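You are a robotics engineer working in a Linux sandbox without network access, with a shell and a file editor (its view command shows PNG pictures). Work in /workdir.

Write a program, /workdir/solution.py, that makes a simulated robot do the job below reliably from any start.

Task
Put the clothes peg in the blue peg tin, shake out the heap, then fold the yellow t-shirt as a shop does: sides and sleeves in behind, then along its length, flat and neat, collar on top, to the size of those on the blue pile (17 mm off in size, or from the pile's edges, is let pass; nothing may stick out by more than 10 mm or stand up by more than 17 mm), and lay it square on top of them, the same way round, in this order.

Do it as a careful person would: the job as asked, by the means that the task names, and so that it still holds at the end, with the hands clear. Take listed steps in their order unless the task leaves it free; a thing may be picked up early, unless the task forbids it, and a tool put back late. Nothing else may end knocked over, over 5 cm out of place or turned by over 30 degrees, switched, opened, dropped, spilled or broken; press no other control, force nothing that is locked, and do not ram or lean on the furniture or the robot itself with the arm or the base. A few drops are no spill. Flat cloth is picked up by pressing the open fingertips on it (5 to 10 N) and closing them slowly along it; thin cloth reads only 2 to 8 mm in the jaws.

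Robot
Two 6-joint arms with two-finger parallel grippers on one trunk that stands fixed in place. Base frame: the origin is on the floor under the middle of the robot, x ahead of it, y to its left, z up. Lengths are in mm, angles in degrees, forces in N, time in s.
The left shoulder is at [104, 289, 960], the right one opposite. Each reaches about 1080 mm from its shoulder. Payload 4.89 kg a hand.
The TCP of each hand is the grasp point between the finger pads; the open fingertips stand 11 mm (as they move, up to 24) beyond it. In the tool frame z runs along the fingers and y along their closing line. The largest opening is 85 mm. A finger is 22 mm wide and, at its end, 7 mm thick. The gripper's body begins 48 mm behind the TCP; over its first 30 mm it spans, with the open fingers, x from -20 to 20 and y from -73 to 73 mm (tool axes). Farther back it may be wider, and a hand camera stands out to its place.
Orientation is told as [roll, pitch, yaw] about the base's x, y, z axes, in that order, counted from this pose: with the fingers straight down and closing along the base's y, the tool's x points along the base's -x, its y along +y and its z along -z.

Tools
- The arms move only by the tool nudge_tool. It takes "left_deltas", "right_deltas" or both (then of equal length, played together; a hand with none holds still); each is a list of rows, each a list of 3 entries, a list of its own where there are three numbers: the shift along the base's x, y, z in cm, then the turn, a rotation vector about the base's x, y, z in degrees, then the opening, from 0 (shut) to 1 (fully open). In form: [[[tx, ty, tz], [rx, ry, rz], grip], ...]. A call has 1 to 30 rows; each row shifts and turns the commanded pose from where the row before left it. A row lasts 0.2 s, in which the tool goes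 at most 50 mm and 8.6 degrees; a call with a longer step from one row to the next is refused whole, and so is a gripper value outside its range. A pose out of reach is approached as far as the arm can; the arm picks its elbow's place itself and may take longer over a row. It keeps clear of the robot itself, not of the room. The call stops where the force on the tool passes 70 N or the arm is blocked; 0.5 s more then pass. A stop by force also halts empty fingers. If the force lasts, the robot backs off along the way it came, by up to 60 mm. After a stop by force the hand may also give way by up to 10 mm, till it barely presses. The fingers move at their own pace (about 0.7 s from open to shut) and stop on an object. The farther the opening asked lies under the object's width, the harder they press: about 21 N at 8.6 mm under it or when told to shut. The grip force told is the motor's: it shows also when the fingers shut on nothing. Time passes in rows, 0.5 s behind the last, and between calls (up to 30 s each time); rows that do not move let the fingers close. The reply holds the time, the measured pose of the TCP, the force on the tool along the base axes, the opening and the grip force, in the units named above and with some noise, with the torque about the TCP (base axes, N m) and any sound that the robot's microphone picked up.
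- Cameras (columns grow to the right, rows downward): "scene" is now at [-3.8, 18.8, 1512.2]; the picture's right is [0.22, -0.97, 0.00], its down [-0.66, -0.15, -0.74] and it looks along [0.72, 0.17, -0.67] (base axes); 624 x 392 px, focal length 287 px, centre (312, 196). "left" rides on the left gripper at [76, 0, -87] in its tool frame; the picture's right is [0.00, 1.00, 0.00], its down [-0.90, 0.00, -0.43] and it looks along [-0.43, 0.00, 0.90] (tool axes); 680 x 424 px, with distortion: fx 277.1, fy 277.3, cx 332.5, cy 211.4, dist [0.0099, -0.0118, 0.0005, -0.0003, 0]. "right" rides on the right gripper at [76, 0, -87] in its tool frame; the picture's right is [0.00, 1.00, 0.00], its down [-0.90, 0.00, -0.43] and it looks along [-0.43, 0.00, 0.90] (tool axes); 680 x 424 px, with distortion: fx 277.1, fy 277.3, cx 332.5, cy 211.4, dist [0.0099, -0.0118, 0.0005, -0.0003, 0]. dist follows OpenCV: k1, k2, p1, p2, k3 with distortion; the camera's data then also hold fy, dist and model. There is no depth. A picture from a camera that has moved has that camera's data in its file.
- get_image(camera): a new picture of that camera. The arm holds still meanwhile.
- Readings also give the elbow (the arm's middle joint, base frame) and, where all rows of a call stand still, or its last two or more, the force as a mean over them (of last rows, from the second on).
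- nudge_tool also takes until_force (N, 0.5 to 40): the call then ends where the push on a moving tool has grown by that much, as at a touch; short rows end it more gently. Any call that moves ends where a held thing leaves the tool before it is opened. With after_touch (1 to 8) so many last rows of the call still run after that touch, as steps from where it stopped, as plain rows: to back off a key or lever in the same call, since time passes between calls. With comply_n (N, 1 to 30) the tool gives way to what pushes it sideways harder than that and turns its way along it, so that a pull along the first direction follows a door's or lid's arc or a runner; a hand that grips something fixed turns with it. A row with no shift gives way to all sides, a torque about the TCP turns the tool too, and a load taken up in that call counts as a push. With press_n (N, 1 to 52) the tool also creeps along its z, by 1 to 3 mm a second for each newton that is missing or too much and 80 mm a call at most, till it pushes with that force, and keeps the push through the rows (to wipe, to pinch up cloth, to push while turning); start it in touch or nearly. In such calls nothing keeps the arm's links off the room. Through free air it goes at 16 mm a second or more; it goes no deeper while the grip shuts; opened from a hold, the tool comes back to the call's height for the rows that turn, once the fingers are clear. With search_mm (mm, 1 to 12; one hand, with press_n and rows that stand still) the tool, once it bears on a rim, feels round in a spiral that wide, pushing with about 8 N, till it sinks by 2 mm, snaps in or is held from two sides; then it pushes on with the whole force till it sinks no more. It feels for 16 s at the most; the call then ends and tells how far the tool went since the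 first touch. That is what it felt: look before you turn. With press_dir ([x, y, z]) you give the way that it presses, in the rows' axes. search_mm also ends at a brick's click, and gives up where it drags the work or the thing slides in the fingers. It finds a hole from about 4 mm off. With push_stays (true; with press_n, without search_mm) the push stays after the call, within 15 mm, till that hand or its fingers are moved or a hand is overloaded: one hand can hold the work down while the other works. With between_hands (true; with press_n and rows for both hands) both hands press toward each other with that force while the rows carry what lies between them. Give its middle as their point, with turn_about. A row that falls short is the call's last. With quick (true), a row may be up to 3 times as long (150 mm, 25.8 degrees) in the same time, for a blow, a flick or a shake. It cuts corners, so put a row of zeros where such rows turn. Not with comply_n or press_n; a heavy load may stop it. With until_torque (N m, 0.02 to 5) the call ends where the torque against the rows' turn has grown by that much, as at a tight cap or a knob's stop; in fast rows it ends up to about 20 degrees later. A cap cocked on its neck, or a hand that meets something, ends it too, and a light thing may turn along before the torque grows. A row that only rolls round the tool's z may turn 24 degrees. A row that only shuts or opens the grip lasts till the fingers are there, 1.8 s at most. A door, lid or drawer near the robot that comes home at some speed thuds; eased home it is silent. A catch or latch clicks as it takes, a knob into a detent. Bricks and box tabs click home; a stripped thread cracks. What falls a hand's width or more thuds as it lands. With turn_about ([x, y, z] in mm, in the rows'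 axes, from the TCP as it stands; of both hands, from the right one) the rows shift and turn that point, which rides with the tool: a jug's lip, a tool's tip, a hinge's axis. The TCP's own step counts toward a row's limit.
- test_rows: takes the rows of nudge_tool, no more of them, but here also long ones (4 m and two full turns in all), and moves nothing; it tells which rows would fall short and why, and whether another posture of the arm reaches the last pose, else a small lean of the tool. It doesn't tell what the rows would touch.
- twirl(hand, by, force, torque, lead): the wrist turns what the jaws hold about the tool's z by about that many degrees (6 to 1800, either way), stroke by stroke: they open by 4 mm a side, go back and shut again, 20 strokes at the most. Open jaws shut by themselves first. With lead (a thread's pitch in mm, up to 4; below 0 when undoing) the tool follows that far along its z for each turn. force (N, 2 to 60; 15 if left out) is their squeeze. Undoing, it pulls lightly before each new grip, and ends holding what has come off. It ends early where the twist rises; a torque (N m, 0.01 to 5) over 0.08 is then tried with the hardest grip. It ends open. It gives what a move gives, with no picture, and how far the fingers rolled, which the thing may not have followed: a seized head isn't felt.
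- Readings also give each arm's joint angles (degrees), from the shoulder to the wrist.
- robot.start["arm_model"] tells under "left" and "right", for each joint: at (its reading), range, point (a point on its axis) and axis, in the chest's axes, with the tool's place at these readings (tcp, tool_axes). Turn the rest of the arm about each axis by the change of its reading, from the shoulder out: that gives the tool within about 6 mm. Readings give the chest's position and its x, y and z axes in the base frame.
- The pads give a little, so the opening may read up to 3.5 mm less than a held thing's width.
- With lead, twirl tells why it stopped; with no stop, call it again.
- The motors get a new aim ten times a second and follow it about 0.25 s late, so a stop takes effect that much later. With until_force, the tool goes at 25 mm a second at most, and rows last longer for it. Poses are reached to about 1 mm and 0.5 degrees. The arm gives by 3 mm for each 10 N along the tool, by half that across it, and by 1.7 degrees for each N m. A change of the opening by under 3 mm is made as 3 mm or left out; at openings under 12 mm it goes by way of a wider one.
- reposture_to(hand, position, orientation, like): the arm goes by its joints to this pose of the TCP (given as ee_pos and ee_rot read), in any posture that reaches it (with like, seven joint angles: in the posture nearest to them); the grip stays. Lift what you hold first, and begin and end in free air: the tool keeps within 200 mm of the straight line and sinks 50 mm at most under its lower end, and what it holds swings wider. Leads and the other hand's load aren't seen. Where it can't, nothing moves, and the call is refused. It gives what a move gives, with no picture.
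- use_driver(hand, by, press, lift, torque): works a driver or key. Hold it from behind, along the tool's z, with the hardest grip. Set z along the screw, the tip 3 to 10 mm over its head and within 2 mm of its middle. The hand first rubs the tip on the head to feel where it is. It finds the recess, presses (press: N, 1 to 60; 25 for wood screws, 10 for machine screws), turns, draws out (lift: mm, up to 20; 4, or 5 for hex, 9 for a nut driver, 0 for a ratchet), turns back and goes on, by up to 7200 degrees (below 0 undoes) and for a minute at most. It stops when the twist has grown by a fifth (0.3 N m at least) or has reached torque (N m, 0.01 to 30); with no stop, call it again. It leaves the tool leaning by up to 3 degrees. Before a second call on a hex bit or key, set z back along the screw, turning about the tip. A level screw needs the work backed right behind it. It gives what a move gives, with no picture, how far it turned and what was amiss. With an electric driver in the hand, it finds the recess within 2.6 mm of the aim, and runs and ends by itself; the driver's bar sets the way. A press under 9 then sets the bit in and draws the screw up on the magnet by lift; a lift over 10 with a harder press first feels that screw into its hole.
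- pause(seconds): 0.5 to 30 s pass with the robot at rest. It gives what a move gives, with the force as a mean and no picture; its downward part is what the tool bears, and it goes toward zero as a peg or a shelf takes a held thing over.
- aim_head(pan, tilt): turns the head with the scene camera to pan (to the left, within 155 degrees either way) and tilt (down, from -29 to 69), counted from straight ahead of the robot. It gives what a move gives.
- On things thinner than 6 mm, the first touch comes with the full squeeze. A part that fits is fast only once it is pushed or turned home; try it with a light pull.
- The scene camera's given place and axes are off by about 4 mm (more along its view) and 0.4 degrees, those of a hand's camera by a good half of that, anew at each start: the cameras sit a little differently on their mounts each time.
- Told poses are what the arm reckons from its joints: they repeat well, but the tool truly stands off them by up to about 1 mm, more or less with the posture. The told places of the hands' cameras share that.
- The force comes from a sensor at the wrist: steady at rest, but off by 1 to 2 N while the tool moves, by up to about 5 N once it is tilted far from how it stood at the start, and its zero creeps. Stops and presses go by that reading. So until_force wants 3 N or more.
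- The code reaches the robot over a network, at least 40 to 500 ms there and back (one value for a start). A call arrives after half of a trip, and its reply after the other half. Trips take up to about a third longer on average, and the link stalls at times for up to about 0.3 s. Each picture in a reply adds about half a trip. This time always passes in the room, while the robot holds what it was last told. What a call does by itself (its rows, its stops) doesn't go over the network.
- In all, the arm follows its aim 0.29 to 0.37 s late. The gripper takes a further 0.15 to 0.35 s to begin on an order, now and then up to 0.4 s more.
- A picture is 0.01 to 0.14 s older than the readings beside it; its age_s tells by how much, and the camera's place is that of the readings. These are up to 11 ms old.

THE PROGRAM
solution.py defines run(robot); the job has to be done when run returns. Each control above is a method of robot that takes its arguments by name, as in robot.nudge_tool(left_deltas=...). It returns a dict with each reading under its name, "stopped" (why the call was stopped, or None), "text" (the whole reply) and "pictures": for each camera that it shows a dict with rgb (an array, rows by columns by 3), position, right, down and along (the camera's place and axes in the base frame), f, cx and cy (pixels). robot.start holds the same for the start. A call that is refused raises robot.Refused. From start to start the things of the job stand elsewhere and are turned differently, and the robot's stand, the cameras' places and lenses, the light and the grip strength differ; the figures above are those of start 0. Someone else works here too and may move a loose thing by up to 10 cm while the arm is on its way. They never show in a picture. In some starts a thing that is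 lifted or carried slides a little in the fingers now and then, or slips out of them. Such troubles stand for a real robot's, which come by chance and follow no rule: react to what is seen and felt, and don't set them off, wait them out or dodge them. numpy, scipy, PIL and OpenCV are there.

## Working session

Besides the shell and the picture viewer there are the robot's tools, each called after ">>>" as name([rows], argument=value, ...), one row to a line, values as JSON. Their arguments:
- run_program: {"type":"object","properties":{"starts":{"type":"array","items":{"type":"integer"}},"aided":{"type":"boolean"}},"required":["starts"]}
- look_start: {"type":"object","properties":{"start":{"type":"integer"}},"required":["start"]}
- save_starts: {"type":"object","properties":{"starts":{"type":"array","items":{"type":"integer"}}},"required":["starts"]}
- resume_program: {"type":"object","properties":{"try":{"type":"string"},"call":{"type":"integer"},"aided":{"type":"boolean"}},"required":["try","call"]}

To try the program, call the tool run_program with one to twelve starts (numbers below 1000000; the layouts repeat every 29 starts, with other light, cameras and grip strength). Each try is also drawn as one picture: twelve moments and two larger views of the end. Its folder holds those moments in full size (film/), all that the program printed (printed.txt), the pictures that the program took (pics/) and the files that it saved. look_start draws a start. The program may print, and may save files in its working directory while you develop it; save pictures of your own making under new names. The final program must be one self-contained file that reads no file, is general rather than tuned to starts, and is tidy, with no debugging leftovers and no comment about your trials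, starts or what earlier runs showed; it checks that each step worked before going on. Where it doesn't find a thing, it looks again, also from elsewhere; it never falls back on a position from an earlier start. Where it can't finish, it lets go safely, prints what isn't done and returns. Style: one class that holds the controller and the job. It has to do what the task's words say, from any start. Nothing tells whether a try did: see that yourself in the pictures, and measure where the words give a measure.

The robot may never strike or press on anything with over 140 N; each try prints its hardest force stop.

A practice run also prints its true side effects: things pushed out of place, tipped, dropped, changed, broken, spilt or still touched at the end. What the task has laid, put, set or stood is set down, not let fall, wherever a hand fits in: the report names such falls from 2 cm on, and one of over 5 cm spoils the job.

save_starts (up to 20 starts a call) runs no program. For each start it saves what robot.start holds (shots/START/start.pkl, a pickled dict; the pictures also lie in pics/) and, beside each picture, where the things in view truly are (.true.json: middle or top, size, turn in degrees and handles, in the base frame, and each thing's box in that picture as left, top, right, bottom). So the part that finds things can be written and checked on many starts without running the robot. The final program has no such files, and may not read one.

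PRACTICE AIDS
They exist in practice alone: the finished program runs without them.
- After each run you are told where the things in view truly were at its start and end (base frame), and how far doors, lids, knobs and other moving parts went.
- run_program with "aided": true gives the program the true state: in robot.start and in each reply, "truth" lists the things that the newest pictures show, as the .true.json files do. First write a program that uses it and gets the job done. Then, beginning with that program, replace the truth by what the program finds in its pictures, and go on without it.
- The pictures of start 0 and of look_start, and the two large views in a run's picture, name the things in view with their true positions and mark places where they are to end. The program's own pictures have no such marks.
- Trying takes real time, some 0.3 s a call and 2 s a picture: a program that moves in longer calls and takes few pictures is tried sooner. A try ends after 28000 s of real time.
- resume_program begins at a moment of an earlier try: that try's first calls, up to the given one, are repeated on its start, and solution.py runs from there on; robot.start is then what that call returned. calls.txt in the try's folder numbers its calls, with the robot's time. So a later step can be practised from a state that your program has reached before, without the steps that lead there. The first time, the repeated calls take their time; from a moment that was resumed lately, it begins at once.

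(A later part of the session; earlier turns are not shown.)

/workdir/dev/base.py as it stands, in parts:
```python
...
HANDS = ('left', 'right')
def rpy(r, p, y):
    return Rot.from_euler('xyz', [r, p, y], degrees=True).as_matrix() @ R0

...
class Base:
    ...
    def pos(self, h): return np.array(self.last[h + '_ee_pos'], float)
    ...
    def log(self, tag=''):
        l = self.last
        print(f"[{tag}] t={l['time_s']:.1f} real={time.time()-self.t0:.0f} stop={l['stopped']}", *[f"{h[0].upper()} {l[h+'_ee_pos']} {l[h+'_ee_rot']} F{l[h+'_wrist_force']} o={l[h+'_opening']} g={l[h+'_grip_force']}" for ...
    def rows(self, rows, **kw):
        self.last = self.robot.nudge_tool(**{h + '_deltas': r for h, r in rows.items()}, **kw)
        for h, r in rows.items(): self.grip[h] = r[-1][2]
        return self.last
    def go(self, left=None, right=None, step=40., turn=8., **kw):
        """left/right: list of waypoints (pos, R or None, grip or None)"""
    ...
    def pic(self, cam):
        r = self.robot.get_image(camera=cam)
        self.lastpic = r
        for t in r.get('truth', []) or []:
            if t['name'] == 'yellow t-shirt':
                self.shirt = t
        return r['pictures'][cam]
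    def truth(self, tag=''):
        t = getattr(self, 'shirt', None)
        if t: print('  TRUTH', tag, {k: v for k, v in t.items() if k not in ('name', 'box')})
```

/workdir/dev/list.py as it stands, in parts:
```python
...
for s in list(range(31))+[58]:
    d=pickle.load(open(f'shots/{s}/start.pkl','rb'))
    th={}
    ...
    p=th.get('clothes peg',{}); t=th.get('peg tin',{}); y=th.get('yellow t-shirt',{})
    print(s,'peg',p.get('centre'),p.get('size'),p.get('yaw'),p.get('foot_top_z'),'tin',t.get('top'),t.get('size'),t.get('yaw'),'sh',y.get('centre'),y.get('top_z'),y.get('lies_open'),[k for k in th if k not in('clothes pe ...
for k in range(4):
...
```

View /workdir/dev/v.png

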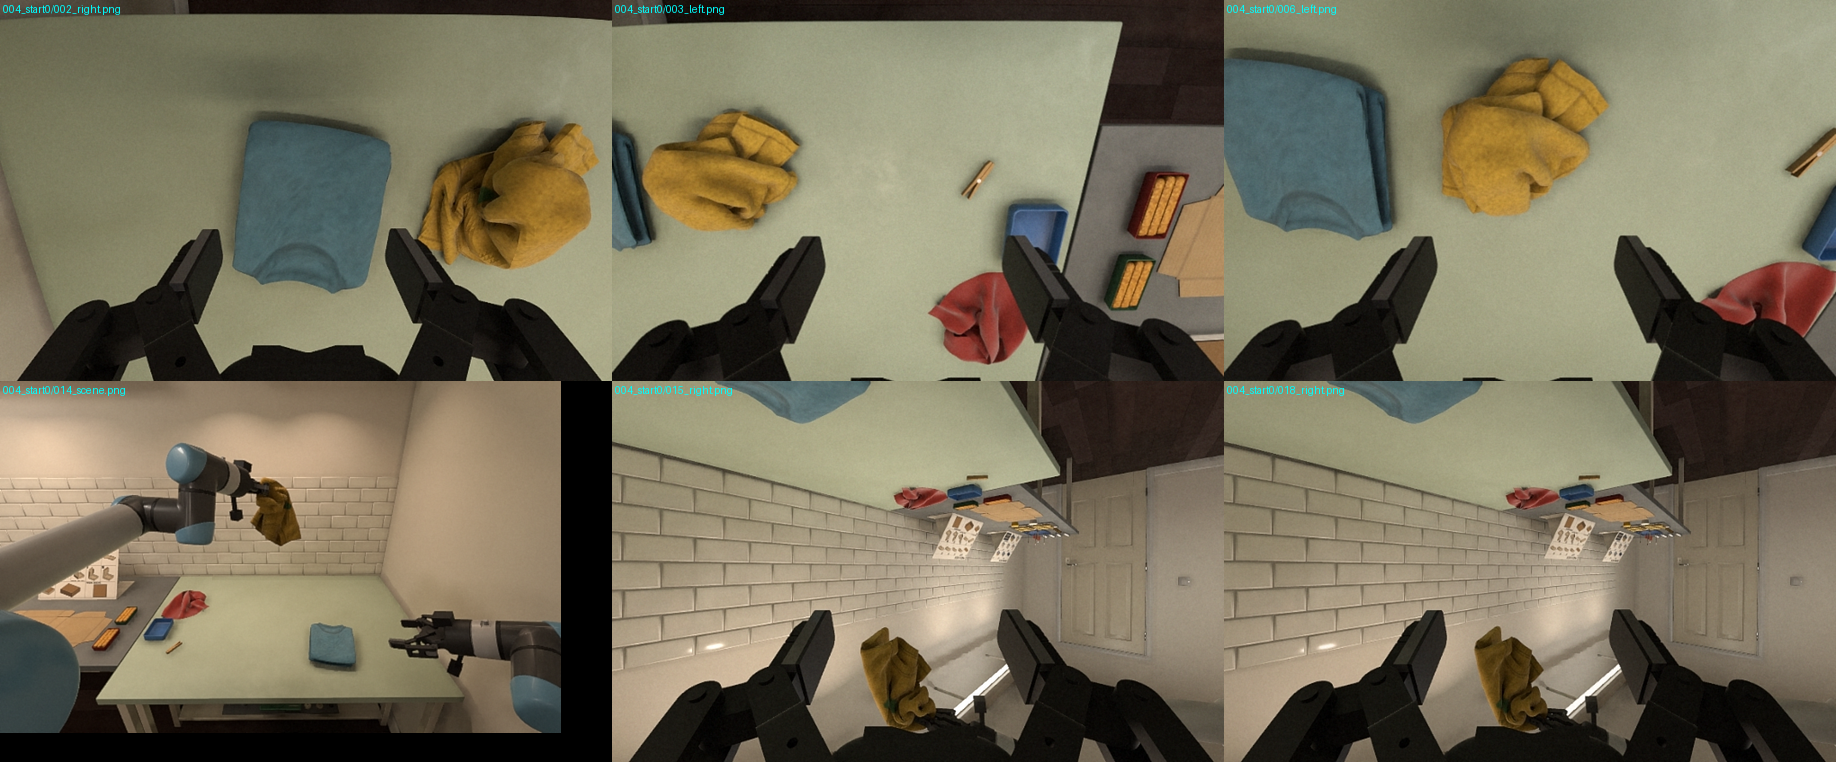

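```bash
cd /workdir; python3 - <<'E'
from PIL import Image
a=Image.open('runs/004_start0/pics/002_right.png').crop((440,100,680,320)).resize((720,660),Image.LANCZOS)
b=Image.open('runs/004_start0/pics/018_right.png').crop((250,250,400,400)).resize((660,660),Image.LANCZOS)
S=Image.new('RGB',(1380,660));S.paste(a,(0,0));S.paste(b,(720,0));S.save('dev/v.png')
E
ls runs/004_start0/film; python3 -c "
from PIL import Image
print(Image.open('/workdir/runs/004_start0/film.png').size)"
```

```text
00_0s.png
01_8s.png
02_8s.png
03_16s.png
04_16s.png
05_21s.png
06_21s.png
07_26s.png
08_26s.png
09_30s.png
10_30s.png
11_31s.png
(1280, 1000)
```

View /workdir/dev/v.png

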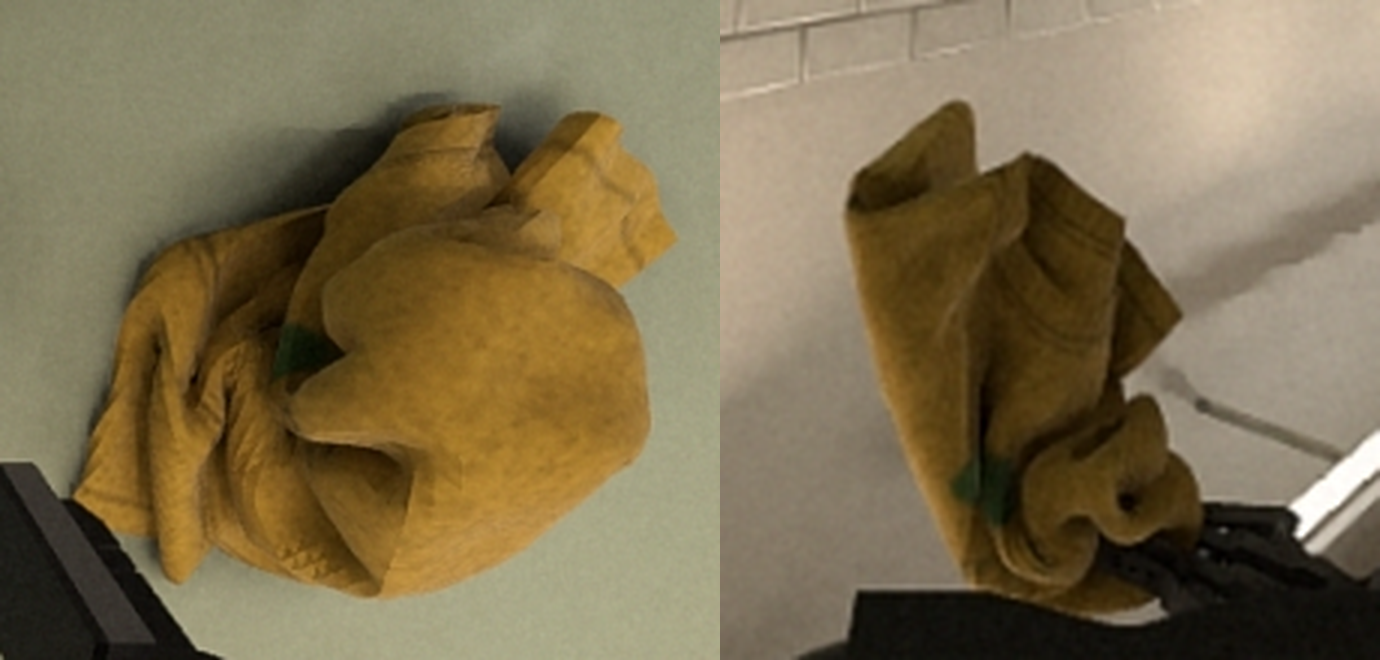

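View /workdir/runs/004_start0/film.png

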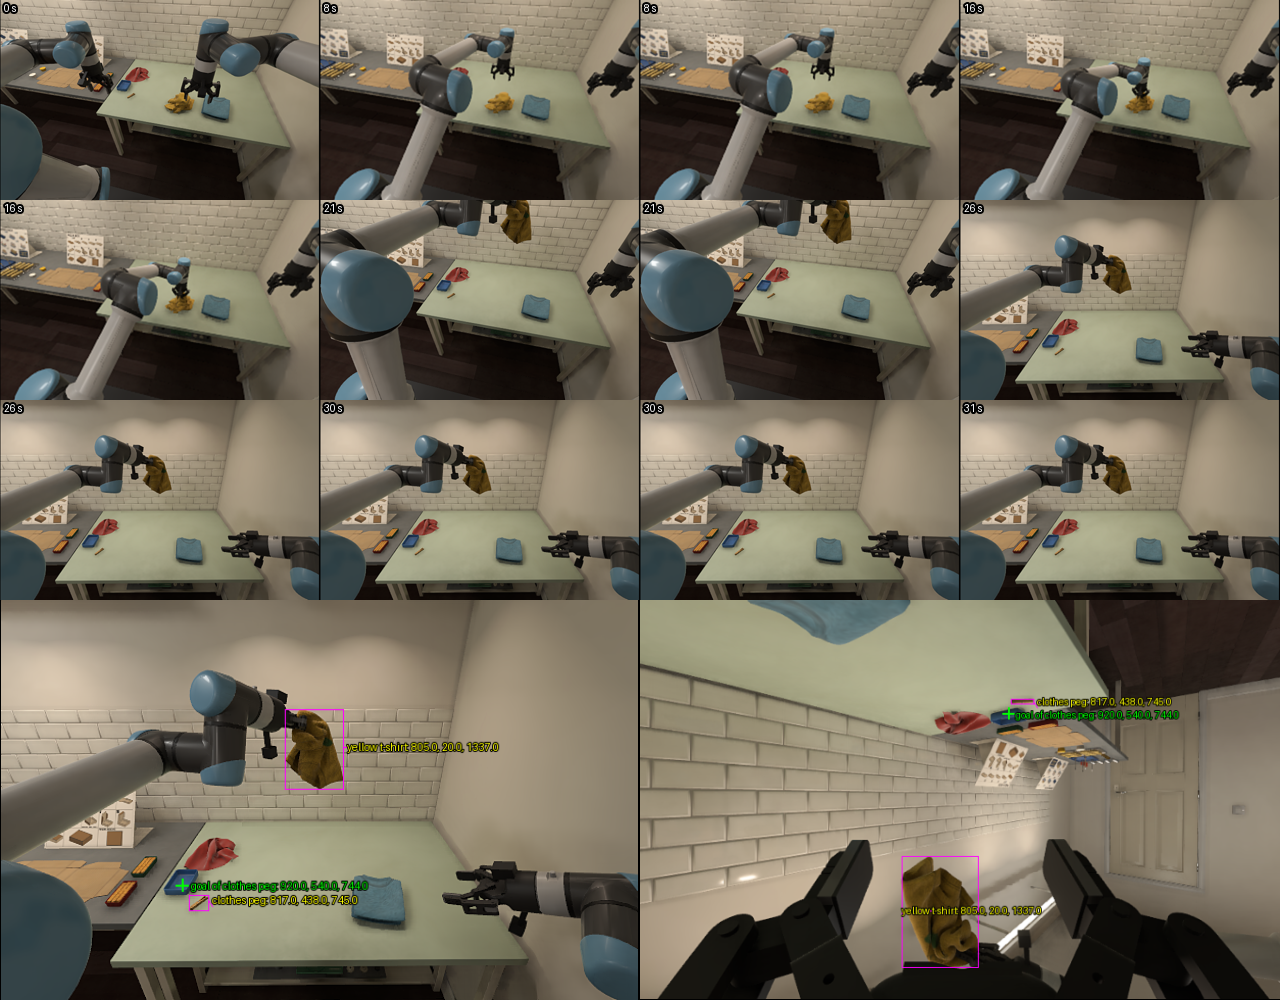

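```bash
cd /workdir; cat > dev/col.py <<'E'
import pickle,json,numpy as np,cv2
def proj(p,X):
    d=np.asarray(X,float)-p['position']; return np.array([p['cx']+p['f']*(d@p['right'])/(d@p['along']),p['cy']+p['f']*(d@p['down'])/(d@p['along'])])
for s in list(range(31)):
    d=pickle.load(open(f'shots/{s}/start.pkl','rb'))
    out=[]
    for c in ['scene','right']:
        p=d['pictures'][c]; im=cv2.blur(p['rgb'],(5,5))
        for nm,X in [('Y',[800,50,810]),('T',[700,230,740])]+([('W',[1500,-200,1100]),('tin',[920,540,750])] if c=='scene' else []):
            u,v=proj(p,X).round().astype(int)
            if 0<=u<im.shape[1] and 0<=v<im.shape[0]: out.append(f"{nm}{tuple(int(x) for x in im[v,u])}")
        out.append('|')
    print(s,' '.join(out).replace(', ',','))
E
python3 dev/col.py
```

```text
0 Y(173,124,43) T(173,165,129) W(58,71,73) tin(70,95,127) | Y(200,151,56) T(181,180,147) |
1 Y(152,114,45) T(160,158,131) W(163,148,129) tin(63,91,127) | Y(186,141,53) T(188,191,164) |
2 Y(170,127,47) T(203,206,168) W(198,184,155) tin(84,118,161) | Y(173,132,47) T(177,181,152) |
3 Y(177,139,52) T(178,185,155) W(88,108,115) tin(70,102,144) | Y(182,143,54) T(189,198,168) |
4 Y(112,90,32) T(109,118,99) W(82,98,104) tin(36,60,88) | Y(147,110,37) T(142,142,114) |
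5 Y(131,101,40) T(129,134,114) W(62,85,101) tin(50,73,108) | Y(155,119,46) T(150,155,133) |
6 Y(101,72,21) T(152,150,118) W(52,65,68) tin(58,81,109) | Y(102,76,23) T(141,145,117) |
7 Y(102,86,31) T(128,147,129) W(42,62,72) tin(44,76,116) | Y(127,96,34) T(152,158,135) |
8 Y(166,132,53) T(168,178,151) W(157,154,136) tin(68,105,152) | Y(174,134,53) T(157,160,137) |
9 Y(146,109,41) T(148,148,119) W(144,132,112) tin(59,85,118) | Y(153,116,43) T(147,151,123) |
10 Y(138,103,39) T(144,144,117) W(74,97,107) tin(53,77,108) | Y(182,134,49) T(169,168,132) |
11 Y(168,127,48) T(202,206,175) W(147,175,192) tin(80,116,167) | Y(159,119,48) T(187,187,163) |
12 Y(120,82,26) T(168,160,127) W(158,139,114) tin(68,92,126) | Y(135,104,38) T(180,189,161) |
13 Y(161,123,46) T(160,163,137) W(151,141,121) tin(62,92,131) | Y(159,113,42) T(171,165,137) |
14 Y(147,109,39) T(139,140,113) W(150,138,116) tin(54,80,112) | Y(158,116,40) T(152,151,119) |
15 Y(112,85,33) T(163,166,135) W(144,134,113) tin(67,96,132) | Y(121,93,34) T(157,162,135) |
16 Y(160,118,43) T(157,156,128) W(157,144,121) tin(59,83,115) | Y(161,118,40) T(162,160,127) |
17 Y(177,119,41) T(204,181,137) W(185,152,118) tin(76,90,106) | Y(181,137,50) T(192,190,153) |
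18 Y(141,107,41) T(188,192,162) W(184,173,152) tin(79,110,152) | Y(165,128,50) T(192,199,169) |
19 Y(149,116,43) T(166,170,141) W(151,143,123) tin(62,93,132) | Y(207,154,57) T(186,182,146) |
20 Y(244,194,81) T(251,254,223) W(125,164,187) tin(96,142,203) | Y(159,138,55) T(169,195,173) |
21 Y(121,95,34) T(164,174,150) W(161,157,140) tin(61,93,135) | Y(130,96,36) T(167,167,139) |
22 Y(172,134,53) T(174,178,151) W(128,144,151) tin(63,95,136) | Y(183,141,55) T(173,177,150) |
23 Y(113,82,26) T(156,155,125) W(143,131,108) tin(64,91,123) | Y(117,88,31) T(153,155,129) |
24 Y(133,99,36) T(164,166,139) W(88,116,132) tin(20,20,23) | Y(145,111,44) T(161,166,142) |
25 Y(138,100,33) T(174,173,139) W(101,128,137) tin(70,98,132) | Y(132,96,30) T(169,169,136) |
26 Y(123,90,34) T(152,151,127) W(149,141,126) tin(53,75,105) | Y(121,91,29) T(159,163,131) |
27 Y(108,83,41) T(180,178,144) W(173,157,132) tin(21,19,14) | Y(205,156,59) T(189,189,156) |
28 Y(169,135,58) T(177,187,166) W(166,163,150) tin(66,102,151) | Y(171,134,54) T(168,177,159) |
29 Y(113,86,37) T(167,167,140) W(165,153,134) tin(66,95,134) | Y(170,135,56) T(161,168,148) |
30 Y(133,113,47) T(155,180,156) W(145,154,139) tin(65,107,158) | Y(165,120,43) T(165,163,133) |
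```

```bash
cd /workdir; cat >> dev/base.py <<'E'

def project(p, X):
    d = np.asarray(X, float) - p['position']
    z = np.maximum(d @ p['along'], 1e-3)
    x, y = (d @ p['right']) / z, (d @ p['down']) / z
    if 'dist' in p:
        k1, k2, p1, p2, k3 = p['dist']
        r2 = np.minimum(x * x + y * y, 2.5)
        s = 1 + r2 * (k1 + r2 * (k2 + r2 * k3))
        x, y = x * s + 2 * p1 * x * y + p2 * (r2 + 2 * x * x), y * s + p1 * (r2 + 2 * y * y) + 2 * p2 * x * y
    return p['cx'] + p['f'] * x, p['cy'] + p.get('fy', p['f']) * y

def yellow(rgb):
    f = cv2.GaussianBlur(rgb, (0, 0), 0.7).astype(np.float32) + 1
    r, g, b = f[..., 0], f[..., 1], f[..., 2]
    y = (b < 0.5 * r) & (g > 0.58 * r) & (g < 0.97 * r) & (r > 25) & (b < 0.6 * g)
    green = (g > 1.25 * r) & (g > 1.15 * b) & (g > 18)
    return y, green

def shirt_mask(p):
    y, gr = yellow(p['rgb'])
    m = cv2.morphologyEx((y | gr).astype(np.uint8), cv2.MORPH_CLOSE, np.ones((3, 3), np.uint8))
    n, lab, st, _ = cv2.connectedComponentsWithStats(m)
    if n < 2: return m > 0
    return m > 0

def dark_mask(p):
    f = cv2.GaussianBlur(p['rgb'], (0, 0), 1.0).astype(np.float32) + 1
    m = (f.max(2) < 70) & (f[..., 2] > 0.65 * f[..., 0])
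    if 'dist' in p: m[:225] = False
    else: m[:] = False
    return cv2.dilate(m.astype(np.uint8), np.ones((5, 5), np.uint8)) > 0

def hull(pics, lo, hi, s):
    G = np.stack(np.meshgrid(*[np.arange(a, b, s) for a, b in zip(lo, hi)], indexing='ij'), -1).reshape(-1, 3).astype(np.float32)
    seen = np.zeros(len(G), int)
    for p in pics:
        m = shirt_mask(p); dk = dark_mask(p)
        u, v = project(p, G)
        u = np.round(u).astype(int); v = np.round(v).astype(int)
        ins = (u >= 0) & (u < m.shape[1]) & (v >= 0) & (v < m.shape[0])
        u = np.clip(u, 0, m.shape[1] - 1); v = np.clip(v, 0, m.shape[0] - 1)
        hit = ins & m[v, u]
        keep = hit | ~ins | dk[v, u]
        G, seen = G[keep], (seen + hit)[keep]
    return G[seen >= 2]

def slack(h, P, R):
    """mm of arm length to spare, and wrist-1 point"""
    sg = 1 if h == 'left' else -1
    B = np.array([60., 420 * sg, 960.])
    W = np.asarray(P, float) - 242 * R[:, 2] - B
    d = np.hypot(W[0], W[1])
    q = np.arctan2(W[1], W[0]) + sg * np.arcsin(min(1, 134 / d))
    a = np.array([-np.sin(q), np.cos(q), 0]); r = np.array([np.cos(q), np.sin(q), 0])
    e = np.cross(R[:, 2], a); ne = np.linalg.norm(e); e /= ne
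    w1 = W - 100 * e
    return 817 - np.hypot(w1 @ r, w1[2]), w1 + B, ne
E
cat > dev/e2.py <<'E'
SG = {'left': 1, 'right': -1}
OTHER = {'left': 'right', 'right': 'left'}
HX, HY = 770., 50.
def side(h, pitch=-80): return rpy(0, pitch, -45 * SG[h])
def shake(b, hs, n=2, a=9):
    up = [[0, 0, a], [0, 0, 0], 0]; dn = [[0, 0, -a], [0, 0, 0], 0]; z = [[0,0,0],[0,0,0],0]
    b.rows({h: [up, dn] * n + [z] for h in hs}, quick=True)
def lowest(b, pics, top):
    V = hull(pics, (HX - 140, HY - 140, 790), (HX + 170, HY + 140, top), 6.)
    z0 = np.sort(V[:, 2])[2]
    low = V[V[:, 2] < z0 + 8]
    c = low[np.argmin(np.linalg.norm(low - np.median(low, 0), axis=1))]
    near = V[(V[:, 2] < z0 + 26) & (np.linalg.norm(V[:, :2] - c[:2], axis=1) < 35)]
    return np.array([*near[:, :2].mean(0), z0], float)
def take_lowest(b, h):
    o = OTHER[h]
    R = side(h); z = R[:, 2]
    s = b.pic('scene'); p1 = b.pic(h); b.truth('hang')
    tip = lowest(b, [s, p1], b.pos(o)[2]); print('tip1', tip)
    # bring the tip to z=980 by moving the holder
    dz = min(1570 - b.pos(o)[2], 980 - tip[2]); dz = max(dz, 0)
    tip[2] += dz
    b.go(**{h: (tip + [0, 0, 10] - 110 * z, R, 1.0), o: (b.pos(o) + [0, 0, dz],)}, step=48); b.log('pre')
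    s = b.pic('scene'); p2 = b.pic(h); b.truth('pre')
    tip = lowest(b, [s, p2], b.pos(o)[2]); print('tip2', tip)
    t = tip + [0, 0, 18] + 3 * z
    b.go(**{h: [(t - 70 * z,), (t,), (None, None, 0.0)]}, step=35); b.log('took')
    b.pic(h); b.truth('took')
def run(robot):
    b = Base(robot)
    robot.aim_head(pan=2, tilt=26)
    b.go(left=([810, 50, 920], rpy(0, 0, -30)), right=([540, -200, 1020], side('right')), step=48)
    b.go(left=[([810, 50, 822],), (None, None, 0.0)]); b.log('grab')
    b.go(left=[([800, 50, 1000],), ([HX, HY, 1330], side('left'))], step=48); b.log('lift')
    take_lowest(b, 'right')
    b.go(left=(None, None, 1.0))
    pr = b.pos('right')
    b.go(left=[([600, 250, b.pos('left')[2]],), ([540, 290, 1020], side('left'))], right=[(pr + [0, 0, 200],), ([HX, HY, 1480], side('right'))], step=48); b.log('swap')
    b.pic('scene'); b.truth('before shake')
    shake(b, ['right']); b.log('shake')
    take_lowest(b, 'left')
    pl, pr = b.pos('left'), b.pos('right'); L = np.linalg.norm(pl - pr); print('L', L)
    w = L / 2 - 15; m = (pl[2] + pr[2]) / 2
    def arc(a): return np.array([0, w * np.sin(np.radians(a)), -w * np.cos(np.radians(a))])
    C = lambda a: np.array([HX, HY + 100 * a / 90, m + (1250 - m) * a / 90])
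    b.go(left=[(C(a) + arc(a), rpy(0, -80, -45 + 15 * a / 90)) for a in (30, 60, 90)], right=[(C(a) - arc(a), rpy(0, -80, 45 - 10 * a / 90)) for a in (30, 60, 90)], step=48); b.log('spread')
    b.pic('scene'); b.truth('spread')
E
cat dev/base.py dev/e2.py > solution.py; python3 - <<'E'
exec(open('/workdir/solution.py').read())
print(slack('left',[469.8, 417.5, 1076.4],rpy(0,0,0)), 333.3,505.6,358.1+960)
for h in HANDS:
    for P in ([770,50,1570],[770,50,1480],[770,50,980],[540,-200*(-SG[h]),1020]):
        print(h,P,slack(h,P,side(h)))
E
```

```text
(np.float64(357.6736203269828), array([ 375.09925244,  385.3788479 , 1318.4       ]), np.float64(1.0)) 333.3 505.6 1318.1
left [770, 50, 1570] (np.float64(42.938786621576696), array([ 579.80599806,  221.18090141, 1514.43615725]), np.float64(0.7952174006985013))
left [770, 50, 1480] (np.float64(104.6291318761223), array([ 579.80599806,  221.18090141, 1424.43615725]), np.float64(0.7952174006985013))
left [770, 50, 980] (np.float64(275.6719141778749), array([579.80599806, 221.18090141, 924.43615725]), np.float64(0.7952174006985013))
left [540, 200, 1020] (np.float64(564.9443049161232), array([338.8243231 , 359.32208492, 967.95367179]), np.float64(0.5118407140078348))
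right [770, 50, 1570] (np.float64(11.006414962273311), array([ 582.65041228, -124.14091745, 1513.97257057]), np.float64(0.883684638400004))
right [770, 50, 1480] (np.float64(69.99893144694863), array([ 582.65041228, -124.14091745, 1423.97257057]), np.float64(0.883684638400004))
right [770, 50, 980] (np.float64(230.45245218346895), array([ 582.65041228, -124.14091745,  923.97257057]), np.float64(0.883684638400004))
right [540, -200, 1020] (np.float64(564.9443049161232), array([ 338.8243231 , -359.32208492,  967.95367179]), np.float64(0.5118407140078348))
```

>>> run_program(starts=[0,1,6,11], aided=true)

```text
start 0: the program ran to its end; ended at 42 s after 24 calls; force stops 0; side effects: none; picture: runs/005_start0/film.png
truly, at the start (base frame, mm): clothes peg middle [817.0, 438.0, 745.0], turned -122.0 degrees; peg tin top [920.0, 540.0, 744.0], turned -90.0 degrees; yellow t-shirt middle [807.0, 36.0, 772.0], its own corners (two of the hem, then the upper outer ends) [[886.0, 40.0, 741.0], [814.0, 31.0, 741.0], [758.0, 134.0, 741.0], [862.0, -41.0, 741.0]], the middle of its top edge [723.0, 58.0, 745.0], 21% lying open
truly, at the end (base frame, mm): clothes peg middle [817.0, 438.0, 745.0], turned -122.0 degrees; peg tin top [920.0, 540.0, 744.0], turned -90.0 degrees; yellow t-shirt middle [853.0, 30.0, 758.0], its own corners (two of the hem, then the upper outer ends) [[857.0, 52.0, 742.0], [802.0, 55.0, 748.0], [731.0, 50.0, 741.0], [911.0, -12.0, 741.0]], the middle of its top edge [802.0, -25.0, 742.0], 30% lying open
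16.0, -96.0, 749.0], [967.0, 36.0, 769.0], [821.0, 167.0, 748.0]], 'top_z': 797.0, 'own_corners': [[857.0, 52.0, 742.0], [802.0, 55.0, 748.0], [731.0, 50.0, 741.0], [911.0, -12.0, 741.0]], 'lies_open': 0.3, 'neck': [802.0, -25.0, 742.0]}
[shake] t=30.4 real=217 stop=None L [539.9, 289.4, 1020.8] [0.2, -80.2, -45.5] F[-2.7, -4.5, 0.4] o=85.2 g=0.0 R [769.4, 50.4, 1480.0] [-0.8, -80.2, 45.5] F[-1.5, 4.5, -0.9] o=0.0 g=17.0
  TRUTH hang {'centre': [853.0, 30.0, 758.0], 'corners': [[709.0, 41.0, 754.0], [816.0, -96.0, 749.0], [967.0, 36.0, 769.0], [821.0, 167.0, 748.0]], 'top_z': 797.0, 'own_corners': [[857.0, 52.0, 742.0], [802.0, 55.0, 748.0], [731.0, 50.0, 741.0], [911.0, -12.0, 741.0]], 'lies_open': 0.3, 'neck': [802.0, -25.0, 742.0]}
tip1 [832.61010742  45.05504608 790.        ]
[pre] t=34.0 real=224 stop=None L [756.0, 121.9, 908.3] [-0.4, -80.2, -44.8] F[-2.1, -4.6, 0.4] o=85.2 g=0.1 R [768.9, 49.3, 1570.2] [-0.7, -80.1, 45.5] F[-1.5, 5.1, -1.0] o=0.0 g=17.3
  TRUTH pre {'centre': [853.0, 30.0, 758.0], 'corners': [[709.0, 41.0, 754.0], [816.0, -96.0, 749.0], [967.0, 36.0, 769.0], [821.0, 167.0, 748.0]], 'top_z': 797.0, 'own_corners': [[857.0, 52.0, 742.0], [802.0, 55.0, 748.0], [731.0, 50.0, 741.0], [911.0, -12.0, 741.0]], 'lies_open': 0.3, 'neck': [802.0, -25.0, 742.0]}
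tip2 [819.83929443  45.125      790.        ]
[took] t=37.3 real=231 stop=stopped in row 4 (left hand): the arm was blocked (forearm on something outside); the commanded pose is now the measured one L [764.0, 106.2, 874.1] [-0.3, -80.2, -44.8] F[-2.1, -4.8, -0.7] o=85.2 g=0.0 R [769.5, 50.1, 1569.4] [-0.7, -80.1, 45.4] F[-1.2, 4.6, -1.3] o=0.0 g=17.5
  TRUTH took {'centre': [853.0, 30.0, 758.0], 'corners': [[709.0, 41.0, 754.0], [816.0, -96.0, 749.0], [967.0, 36.0, 769.0], [821.0, 167.0, 748.0]], 'top_z': 797.0, 'own_corners': [[857.0, 52.0, 742.0], [802.0, 55.0, 748.0], [731.0, 50.0, 741.0], [911.0, -12.0, 741.0]], 'lies_open': 0.3, 'neck': [802.0, -25.0, 742.0]}
L 697.5812139098931
[spread] t=41.7 real=238 stop=None L [769.8, 483.7, 1250.6] [-1.3, -80.0, -28.9] F[-3.1, -4.8, 0.3] o=0.0 g=17.3 R [770.0, -183.6, 1249.5] [0.8, -79.9, 34.4] F[-1.0, 5.4, -1.3] o=0.0 g=17.2
  TRUTH spread {'centre': [853.0, 30.0, 758.0], 'corners': [[709.0, 41.0, 754.0], [816.0, -96.0, 749.0], [967.0, 36.0, 769.0], [821.0, 167.0, 748.0]], 'top_z': 797.0, 'own_corners': [[857.0, 52.0, 742.0], [802.0, 55.0, 748.0], [731.0, 50.0, 741.0], [911.0, -12.0, 741.0]], 'lies_open': 0.3, 'neck': [802.0, -25.0, 742.0]}

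start 1: the program ran to its end; ended at 42 s after 24 calls; force stops 0; side effects: cook tee is still touched; picture: runs/005_start1/film.png
truly, at the start (base frame, mm): clothes peg middle [792.0, 417.0, 745.0], turned -99.0 degrees; peg tin top [920.0, 540.0, 744.0], turned -90.0 degrees; yellow t-shirt middle [813.0, 54.0, 772.0], its own corners (two of the hem, then the upper outer ends) [[734.0, 50.0, 741.0], [806.0, 59.0, 741.0], [862.0, -44.0, 741.0], [758.0, 131.0, 741.0]], the middle of its top edge [897.0, 32.0, 745.0], 20% lying open
truly, at the end (base frame, mm): clothes peg middle [792.0, 417.0, 745.0], turned -99.0 degrees; peg tin top [920.0, 540.0, 744.0], turned -90.0 degrees; yellow t-shirt middle [799.0, 149.0, 1179.0], its own corners (two of the hem, then the upper outer ends) [[803.0, 157.0, 1040.0], [788.0, 326.0, 1224.0], [819.0, 300.0, 1031.0], [757.0, -47.0, 1224.0]], the middle of its top edge [821.0, 138.0, 1162.0], 24% lying open
 {'centre': [795.0, 73.0, 1275.0], 'corners': [[735.0, 132.0, 1184.0], [763.0, 2.0, 1189.0], [857.0, -4.0, 1143.0], [857.0, 123.0, 1109.0]], 'top_z': 1507.0, 'own_corners': [[734.0, 53.0, 1204.0], [807.0, 35.0, 1048.0], [798.0, 114.0, 1081.0], [758.0, 40.0, 1454.0]], 'lies_open': 0.12, 'neck': [768.0, 73.0, 1302.0]}
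[shake] t=30.5 real=246 stop=None L [539.6, 289.7, 1020.4] [-0.9, -80.3, -44.4] F[2.2, 2.9, 1.7] o=85.1 g=0.1 R [770.2, 50.3, 1480.3] [-0.1, -79.9, 45.2] F[-0.5, 1.3, 1.7] o=2.5 g=34.2
  TRUTH hang {'centre': [797.0, 73.0, 1275.0], 'corners': [[739.0, 129.0, 1182.0], [764.0, 3.0, 1189.0], [864.0, -2.0, 1137.0], [857.0, 129.0, 1105.0]], 'top_z': 1507.0, 'own_corners': [[740.0, 56.0, 1202.0], [808.0, 32.0, 1047.0], [805.0, 116.0, 1081.0], [758.0, 41.0, 1454.0]], 'lies_open': 0.12, 'neck': [770.0, 73.0, 1302.0]}
tip1 [ 805.74194336   53.51612854 1054.        ]
[pre] t=33.3 real=265 stop=None L [729.7, 129.7, 1083.3] [-1.0, -80.0, -44.1] F[1.8, 2.6, 0.9] o=85.1 g=0.0 R [770.4, 50.1, 1480.1] [0.0, -79.9, 45.2] F[-0.6, 0.9, 1.5] o=2.5 g=33.7
  TRUTH pre {'centre': [797.0, 72.0, 1275.0], 'corners': [[734.0, 122.0, 1191.0], [765.0, 2.0, 1189.0], [867.0, 1.0, 1137.0], [854.0, 128.0, 1104.0]], 'top_z': 1507.0, 'own_corners': [[739.0, 56.0, 1202.0], [811.0, 33.0, 1047.0], [802.0, 113.0, 1081.0], [758.0, 41.0, 1454.0]], 'lies_open': 0.12, 'neck': [769.0, 71.0, 1302.0]}
tip2 [ 808.5100708    53.63758469 1054.        ]
[took] t=38.5 real=300 stop=None L [810.7, 52.3, 1071.2] [-0.9, -79.9, -43.9] F[1.7, 2.5, 1.1] o=2.5 g=33.7 R [770.4, 50.3, 1480.2] [0.0, -79.9, 45.2] F[-0.9, 1.4, 1.4] o=2.5 g=33.9
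  TRUTH took {'centre': [801.0, 71.0, 1275.0], 'corners': [[739.0, 120.0, 1198.0], [753.0, 4.0, 1190.0], [859.0, -19.0, 1139.0], [868.0, 132.0, 1107.0]], 'top_z': 1507.0, 'own_corners': [[740.0, 62.0, 1202.0], [824.0, 34.0, 1045.0], [822.0, 108.0, 1084.0], [758.0, 41.0, 1454.0]], 'lies_open': 0.12, 'neck': [771.0, 73.0, 1301.0]}
L 410.98551069350367
[spread] t=41.5 real=325 stop=None L [770.0, 340.7, 1250.1] [1.3, -79.8, -31.1] F[1.9, 2.0, 1.2] o=2.5 g=33.9 R [770.3, -40.2, 1250.0] [0.6, -80.3, 34.5] F[-0.4, 1.4, 1.7] o=2.5 g=33.9
  TRUTH spread {'centre': [797.0, 156.0, 1187.0], 'corners': [[749.0, 349.0, 1268.0], [745.0, -60.0, 1258.0], [773.0, -66.0, 1259.0], [815.0, 330.0, 1238.0]], 'top_z': 1275.0, 'own_corners': [[803.0, 156.0, 1039.0], [788.0, 326.0, 1224.0], [799.0, 310.0, 1084.0], [757.0, -47.0, 1224.0]], 'lies_open': 0.23, 'neck': [788.0, 152.0, 1196.0]}

start 6: the program ran to its end; ended at 41 s after 24 calls; force stops 0; side effects: cook tee is still touched; picture: runs/005_start6/film.png
truly, at the start (base frame, mm): clothes peg middle [865.0, 429.0, 745.0], turned -88.0 degrees; peg tin top [920.0, 540.0, 744.0], turned -90.0 degrees; yellow t-shirt middle [810.0, 58.0, 775.0], its own corners (two of the hem, then the upper outer ends) [[817.0, 102.0, 741.0], [837.0, 52.0, 742.0], [820.0, -58.0, 741.0], [752.0, 98.0, 741.0]], the middle of its top edge [809.0, 29.0, 796.0], 18% lying open
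truly, at the end (base frame, mm): clothes peg middle [865.0, 429.0, 745.0], turned -88.0 degrees; peg tin top [920.0, 540.0, 744.0], turned -90.0 degrees; yellow t-shirt middle [764.0, 146.0, 1168.0], its own corners (two of the hem, then the upper outer ends) [[744.0, -56.0, 1220.0], [795.0, 111.0, 1065.0], [773.0, 341.0, 1228.0], [728.0, 28.0, 1002.0]], the middle of its top edge [760.0, 267.0, 1079.0], 23% lying open
ntre': [733.0, 98.0, 1276.0], 'corners': [[650.0, 156.0, 1131.0], [648.0, 67.0, 1214.0], [827.0, 46.0, 1273.0], [784.0, 179.0, 1070.0]], 'top_z': 1506.0, 'own_corners': [[747.0, 31.0, 1450.0], [828.0, 58.0, 1259.0], [771.0, 177.0, 1060.0], [762.0, 50.0, 1237.0]], 'lies_open': 0.16, 'neck': [649.0, 146.0, 1134.0]}
[shake] t=30.3 real=254 stop=None L [539.2, 289.2, 1020.9] [1.2, -80.1, -46.2] F[-1.3, 2.5, 1.4] o=85.2 g=0.0 R [769.9, 49.8, 1480.1] [0.0, -80.1, 44.9] F[-0.7, 3.5, 3.7] o=2.8 g=12.2
  TRUTH hang {'centre': [751.0, 75.0, 1272.0], 'corners': [[661.0, 92.0, 1171.0], [698.0, -5.0, 1230.0], [821.0, 30.0, 1275.0], [814.0, 146.0, 1064.0]], 'top_z': 1506.0, 'own_corners': [[747.0, 30.0, 1450.0], [825.0, 41.0, 1261.0], [805.0, 138.0, 1053.0], [745.0, 22.0, 1228.0]], 'lies_open': 0.12, 'neck': [715.0, 118.0, 1117.0]}
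tip1 [ 797.28814697  119.63389587 1054.        ]
[pre] t=32.3 real=268 stop=None L [721.7, 196.6, 1082.8] [0.9, -80.0, -45.9] F[-1.7, 2.7, 1.8] o=85.2 g=0.1 R [770.0, 49.7, 1480.0] [0.0, -80.0, 44.8] F[-0.6, 3.1, 3.5] o=2.8 g=12.0
  TRUTH pre {'centre': [753.0, 67.0, 1272.0], 'corners': [[665.0, 76.0, 1169.0], [708.0, -18.0, 1225.0], [831.0, 35.0, 1264.0], [828.0, 127.0, 1224.0]], 'top_z': 1506.0, 'own_corners': [[747.0, 30.0, 1450.0], [832.0, 46.0, 1261.0], [804.0, 124.0, 1052.0], [750.0, 13.0, 1230.0]], 'lies_open': 0.11, 'neck': [718.0, 104.0, 1115.0]}
tip2 [ 803.52404785   96.17308044 1054.        ]
[took] t=37.7 real=306 stop=None L [804.6, 93.4, 1070.7] [1.3, -80.0, -46.3] F[-1.3, 2.6, 2.0] o=3.1 g=37.3 R [769.8, 50.0, 1480.0] [0.0, -80.0, 44.9] F[-0.6, 3.1, 3.6] o=2.8 g=11.7
  TRUTH took {'centre': [763.0, 69.0, 1272.0], 'corners': [[672.0, 81.0, 1168.0], [708.0, -15.0, 1224.0], [846.0, 38.0, 1267.0], [828.0, 138.0, 1225.0]], 'top_z': 1506.0, 'own_corners': [[747.0, 30.0, 1450.0], [846.0, 50.0, 1264.0], [807.0, 92.0, 1048.0], [750.0, 17.0, 1229.0]], 'lies_open': 0.11, 'neck': [724.0, 115.0, 1117.0]}
L 413.06305814003747
[spread] t=40.4 real=328 stop=None L [770.5, 342.5, 1250.6] [-1.5, -79.9, -28.3] F[-1.0, 2.8, 0.7] o=3.1 g=36.4 R [770.3, -41.2, 1250.2] [0.3, -80.3, 34.7] F[0.0, 3.9, 2.9] o=2.8 g=11.8
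  TRUTH spread {'centre': [765.0, 147.0, 1168.0], 'corners': [[736.0, -65.0, 1264.0], [803.0, -38.0, 1240.0], [816.0, 323.0, 1240.0], [752.0, 353.0, 1265.0]], 'top_z': 1283.0, 'own_corners': [[744.0, -56.0, 1220.0], [793.0, 111.0, 1064.0], [773.0, 341.0, 1228.0], [733.0, 27.0, 1002.0]], 'lies_open': 0.23, 'neck': [756.0, 268.0, 1079.0]}

start 11: the program ran to its end; ended at 41 s after 24 calls; force stops 0; side effects: cook tee is still touched; picture: runs/005_start11/film.png
truly, at the start (base frame, mm): clothes peg middle [787.0, 456.0, 745.0], turned -67.0 degrees; peg tin top [920.0, 540.0, 744.0], turned -90.0 degrees; yellow t-shirt middle [810.0, 32.0, 775.0], its own corners (two of the hem, then the upper outer ends) [[803.0, -12.0, 741.0], [783.0, 38.0, 742.0], [800.0, 148.0, 741.0], [868.0, -8.0, 741.0]], the middle of its top edge [811.0, 62.0, 796.0], 18% lying open; folded blue t-shirt middle [758.0, -248.0, 771.0], turned -85.0 degrees; folded blue t-shirt middle [770.0, -240.0, 750.0], turned -87.0 degrees; blue peg tin middle [920.0, 540.0, 755.0], turned -90.0 degrees
truly, at the end (base frame, mm): clothes peg middle [787.0, 456.0, 745.0], turned -67.0 degrees; peg tin top [920.0, 540.0, 744.0], turned -90.0 degrees; yellow t-shirt middle [769.0, 164.0, 1236.0], its own corners (two of the hem, then the upper outer ends) [[777.0, -7.0, 1223.0], [825.0, -2.0, 1246.0], [774.0, 273.0, 1110.0], [820.0, 239.0, 1129.0]], the middle of its top edge [744.0, 317.0, 1252.0], 23% lying open
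 101.0, 1337.0], 'corners': [[666.0, 121.0, 1148.0], [750.0, 22.0, 1465.0], [828.0, 79.0, 1483.0], [747.0, 190.0, 1257.0]], 'top_z': 1517.0, 'own_corners': [[777.0, 50.0, 1452.0], [826.0, 69.0, 1478.0], [816.0, 126.0, 1183.0], [726.0, 156.0, 1249.0]], 'lies_open': 0.13, 'neck': [670.0, 128.0, 1152.0]}
[shake] t=32.2 real=270 stop=None L [539.1, 290.1, 1020.9] [-1.0, -80.1, -44.0] F[-2.6, -1.2, -3.1] o=85.1 g=0.1 R [769.7, 49.6, 1480.1] [-0.8, -80.4, 45.8] F[-0.8, -1.5, 0.5] o=7.3 g=10.5
  TRUTH hang {'centre': [759.0, 76.0, 1335.0], 'corners': [[681.0, 63.0, 1177.0], [749.0, 22.0, 1466.0], [855.0, 63.0, 1208.0], [776.0, 157.0, 1246.0]], 'top_z': 1517.0, 'own_corners': [[777.0, 49.0, 1453.0], [826.0, 67.0, 1479.0], [844.0, 66.0, 1188.0], [754.0, 129.0, 1238.0]], 'lies_open': 0.09, 'neck': [689.0, 82.0, 1145.0]}
tip1 [ 723.51135254   83.5568161  1120.        ]
[pre] t=34.2 real=289 stop=None L [647.7, 159.7, 1148.9] [-1.0, -79.9, -44.0] F[-3.1, -0.8, -3.1] o=85.1 g=0.0 R [770.1, 50.0, 1479.6] [-0.6, -80.2, 45.7] F[-1.2, -1.5, 0.8] o=7.3 g=11.0
  TRUTH pre {'centre': [760.0, 80.0, 1335.0], 'corners': [[681.0, 66.0, 1176.0], [749.0, 22.0, 1465.0], [850.0, 66.0, 1206.0], [778.0, 161.0, 1247.0]], 'top_z': 1517.0, 'own_corners': [[777.0, 50.0, 1453.0], [826.0, 68.0, 1479.0], [840.0, 72.0, 1186.0], [756.0, 133.0, 1239.0]], 'lies_open': 0.09, 'neck': [689.0, 86.0, 1145.0]}
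tip2 [ 721.05084229   81.66101837 1126.        ]
[took] t=38.3 real=322 stop=None L [722.6, 79.7, 1143.2] [-1.6, -79.9, -43.5] F[-2.3, -1.3, -2.1] o=4.0 g=38.0 R [770.0, 50.1, 1479.8] [-0.7, -80.3, 45.8] F[-1.4, -1.8, 0.8] o=7.3 g=10.9
  TRUTH took {'centre': [760.0, 80.0, 1334.0], 'corners': [[695.0, 104.0, 1160.0], [749.0, 22.0, 1465.0], [849.0, 63.0, 1206.0], [782.0, 160.0, 1246.0]], 'top_z': 1517.0, 'own_corners': [[777.0, 50.0, 1453.0], [826.0, 68.0, 1479.0], [839.0, 69.0, 1186.0], [755.0, 137.0, 1239.0]], 'lies_open': 0.09, 'neck': [700.0, 97.0, 1144.0]}
L 341.20738561760345
[spread] t=40.8 real=354 stop=None L [770.3, 305.6, 1250.7] [3.3, -80.0, -33.2] F[-1.9, -1.9, -3.9] o=4.0 g=37.4 R [770.2, -5.0, 1249.8] [0.7, -80.0, 34.3] F[-0.5, -0.4, 0.6] o=7.3 g=10.7
  TRUTH spread {'centre': [769.0, 164.0, 1236.0], 'corners': [[740.0, 326.0, 1255.0], [745.0, -29.0, 1235.0], [822.0, -8.0, 1255.0], [812.0, 300.0, 1272.0]], 'top_z': 1304.0, 'own_corners': [[777.0, -7.0, 1222.0], [825.0, -2.0, 1245.0], [775.0, 275.0, 1110.0], [818.0, 240.0, 1129.0]], 'lies_open': 0.23, 'neck': [744.0, 317.0, 1252.0]}
```

```bash
cd /workdir; ls runs; for d in runs/00[5-9]*; do echo $d; grep -E "^\[" $d/printed.txt | cut -c1-60; done
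```

```text
002_start1
004_start0
005_start0
005_start1
005_start11
005_start6
runs/005_start0
[grab] t=9.7 real=51 stop=None L [809.7, 51.0, 822.7] [-0.1,
[lift] t=13.8 real=95 stop=None L [770.2, 50.2, 1329.3] [1.2
[pre] t=17.1 real=131 stop=None L [770.5, 50.6, 1329.2] [0.9
[took] t=21.2 real=174 stop=None L [770.4, 50.2, 1329.2] [0.
[swap] t=27.5 real=212 stop=None L [539.4, 289.6, 1021.3] [0
[shake] t=30.4 real=217 stop=None L [539.9, 289.4, 1020.8] [
[pre] t=34.0 real=224 stop=None L [756.0, 121.9, 908.3] [-0.
[took] t=37.3 real=231 stop=stopped in row 4 (left hand): th
[spread] t=41.7 real=238 stop=None L [769.8, 483.7, 1250.6] 
runs/005_start1
[grab] t=11.6 real=62 stop=None L [810.4, 51.2, 822.7] [0.0,
[lift] t=15.4 real=104 stop=None L [769.8, 50.0, 1329.3] [1.
[pre] t=18.0 real=131 stop=None L [769.8, 50.3, 1329.5] [1.8
[took] t=22.0 real=171 stop=None L [769.9, 49.9, 1329.3] [1.
[swap] t=27.9 real=228 stop=None L [540.3, 290.7, 1020.9] [-
[shake] t=30.5 real=246 stop=None L [539.6, 289.7, 1020.4] [
[pre] t=33.3 real=265 stop=None L [729.7, 129.7, 1083.3] [-1
[took] t=38.5 real=300 stop=None L [810.7, 52.3, 1071.2] [-0
[spread] t=41.5 real=325 stop=None L [770.0, 340.7, 1250.1] 
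runs/005_start11
[grab] t=11.3 real=61 stop=None L [810.5, 50.1, 822.5] [-0.2
[lift] t=15.2 real=101 stop=None L [770.2, 50.2, 1329.9] [1.
[pre] t=17.2 real=124 stop=None L [770.2, 50.2, 1329.7] [1.3
[took] t=24.5 real=197 stop=None L [770.3, 50.0, 1329.7] [1.
[swap] t=29.9 real=250 stop=None L [538.9, 290.2, 1021.6] [-
[shake] t=32.2 real=270 stop=None L [539.1, 290.1, 1020.9] [
[pre] t=34.2 real=289 stop=None L [647.7, 159.7, 1148.9] [-1
[took] t=38.3 real=322 stop=None L [722.6, 79.7, 1143.2] [-1
[spread] t=40.8 real=354 stop=None L [770.3, 305.6, 1250.7] 
runs/005_start6
[grab] t=9.7 real=50 stop=None L [809.8, 49.7, 822.6] [0.0, 
[lift] t=13.4 real=91 stop=None L [769.4, 51.0, 1329.2] [1.8
[pre] t=15.6 real=116 stop=None L [770.4, 50.9, 1339.6] [-0.
[took] t=22.8 real=184 stop=None L [770.3, 50.6, 1339.4] [-0
[swap] t=28.0 real=237 stop=None L [539.2, 290.0, 1021.1] [1
[shake] t=30.3 real=254 stop=None L [539.2, 289.2, 1020.9] [
[pre] t=32.3 real=268 stop=None L [721.7, 196.6, 1082.8] [0.
[took] t=37.7 real=306 stop=None L [804.6, 93.4, 1070.7] [1.
[spread] t=40.4 real=328 stop=None L [770.5, 342.5, 1250.6] 
```

```bash
cd /workdir; ls runs/005_start1/pics | grep png | tr '\n' ' '; python3 - <<'E'
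from PIL import Image
import glob
S=Image.new('RGB',(1800,1120))
for i,s in enumerate([1,6,11]):
    f=sorted(glob.glob(f'runs/005_start{s}/pics/*scene.png'))
    S.paste(Image.open(f[-1]).crop((150,60,410,260)).resize((600,460),Image.LANCZOS),(600*i,0))
f=sorted(glob.glob(f'runs/005_start0/pics/*right.png'))[1:4]
for i,g in enumerate(f): S.paste(Image.open(g).resize((530,330)),(600*i,460))
f=sorted(glob.glob(f'runs/005_start1/pics/*left.png'))[1:4]
for i,g in enumerate(f): S.paste(Image.open(g).resize((530,330)),(600*i,790))
S.save('dev/v.png')
E
grep -E "tip|took|hang|pre" runs/005_start0/printed.txt | head -8 | cut -c1-420
```

```text
000_left.png 000_right.png 000_scene.png 006_scene.png 007_right.png 009_scene.png 010_right.png 012_right.png 016_scene.png 018_scene.png 019_left.png 021_scene.png 022_left.png 024_left.png 027_scene.png   TRUTH hang {'centre': [809.0, 6.0, 1237.0], 'corners': [[736.0, 32.0, 1160.0], [797.0, -94.0, 1155.0], [869.0, -11.0, 1153.0], [872.0, 60.0, 1279.0]], 'top_z': 1354.0, 'own_corners': [[857.0, 39.0, 1210.0], [822.0, 0.0, 1239.0], [783.0, 24.0, 1079.0], [869.0, 18.0, 1130.0]], 'lies_open': 0.11, 'neck': [829.0, -18.0, 1136.0]}
tip1 [ 789.95831299   22.45833397 1084.        ]
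[pre] t=17.1 real=131 stop=None L [770.5, 50.6, 1329.2] [0.9, -79.7, -45.7] F[-2.0, -4.2, -0.7] o=7.2 g=8.6 R [713.1, -54.2, 1113.1] [0.8, -79.9, 44.3] F[-1.5, 4.1, -1.3] o=85.2 g=0.0
  TRUTH pre {'centre': [810.0, 6.0, 1237.0], 'corners': [[736.0, 31.0, 1159.0], [797.0, -94.0, 1155.0], [870.0, -10.0, 1153.0], [872.0, 60.0, 1279.0]], 'top_z': 1354.0, 'own_corners': [[857.0, 39.0, 1210.0], [822.0, 1.0, 1239.0], [784.0, 22.0, 1078.0], [870.0, 18.0, 1131.0]], 'lies_open': 0.11, 'neck': [830.0, -18.0, 1136.0]}
tip2 [ 730.79998779  -22.79999924 1072.        ]
[took] t=21.2 real=174 stop=None L [770.4, 50.2, 1329.2] [0.9, -79.7, -45.8] F[-2.4, -4.7, -0.7] o=7.2 g=8.6 R [733.3, -20.5, 1089.4] [1.1, -79.9, 44.0] F[-1.1, 4.5, -1.0] o=0.0 g=16.9
  TRUTH took {'centre': [810.0, 6.0, 1237.0], 'corners': [[736.0, 31.0, 1159.0], [797.0, -94.0, 1155.0], [870.0, -10.0, 1153.0], [872.0, 60.0, 1279.0]], 'top_z': 1354.0, 'own_corners': [[857.0, 39.0, 1210.0], [822.0, 0.0, 1239.0], [784.0, 22.0, 1078.0], [870.0, 18.0, 1131.0]], 'lies_open': 0.11, 'neck': [830.0, -18.0, 1136.0]}
  TRUTH hang {'centre': [853.0, 30.0, 758.0], 'corners': [[709.0, 41.0, 754.0], [816.0, -96.0, 749.0], [967.0, 36.0, 769.0], [821.0, 167.0, 748.0]], 'top_z': 797.0, 'own_corners': [[857.0, 52.0, 742.0], [802.0, 55.0, 748.0], [731.0, 50.0, 741.0], [911.0, -12.0, 741.0]], 'lies_open': 0.3, 'neck': [802.0, -25.0, 742.0]}
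```

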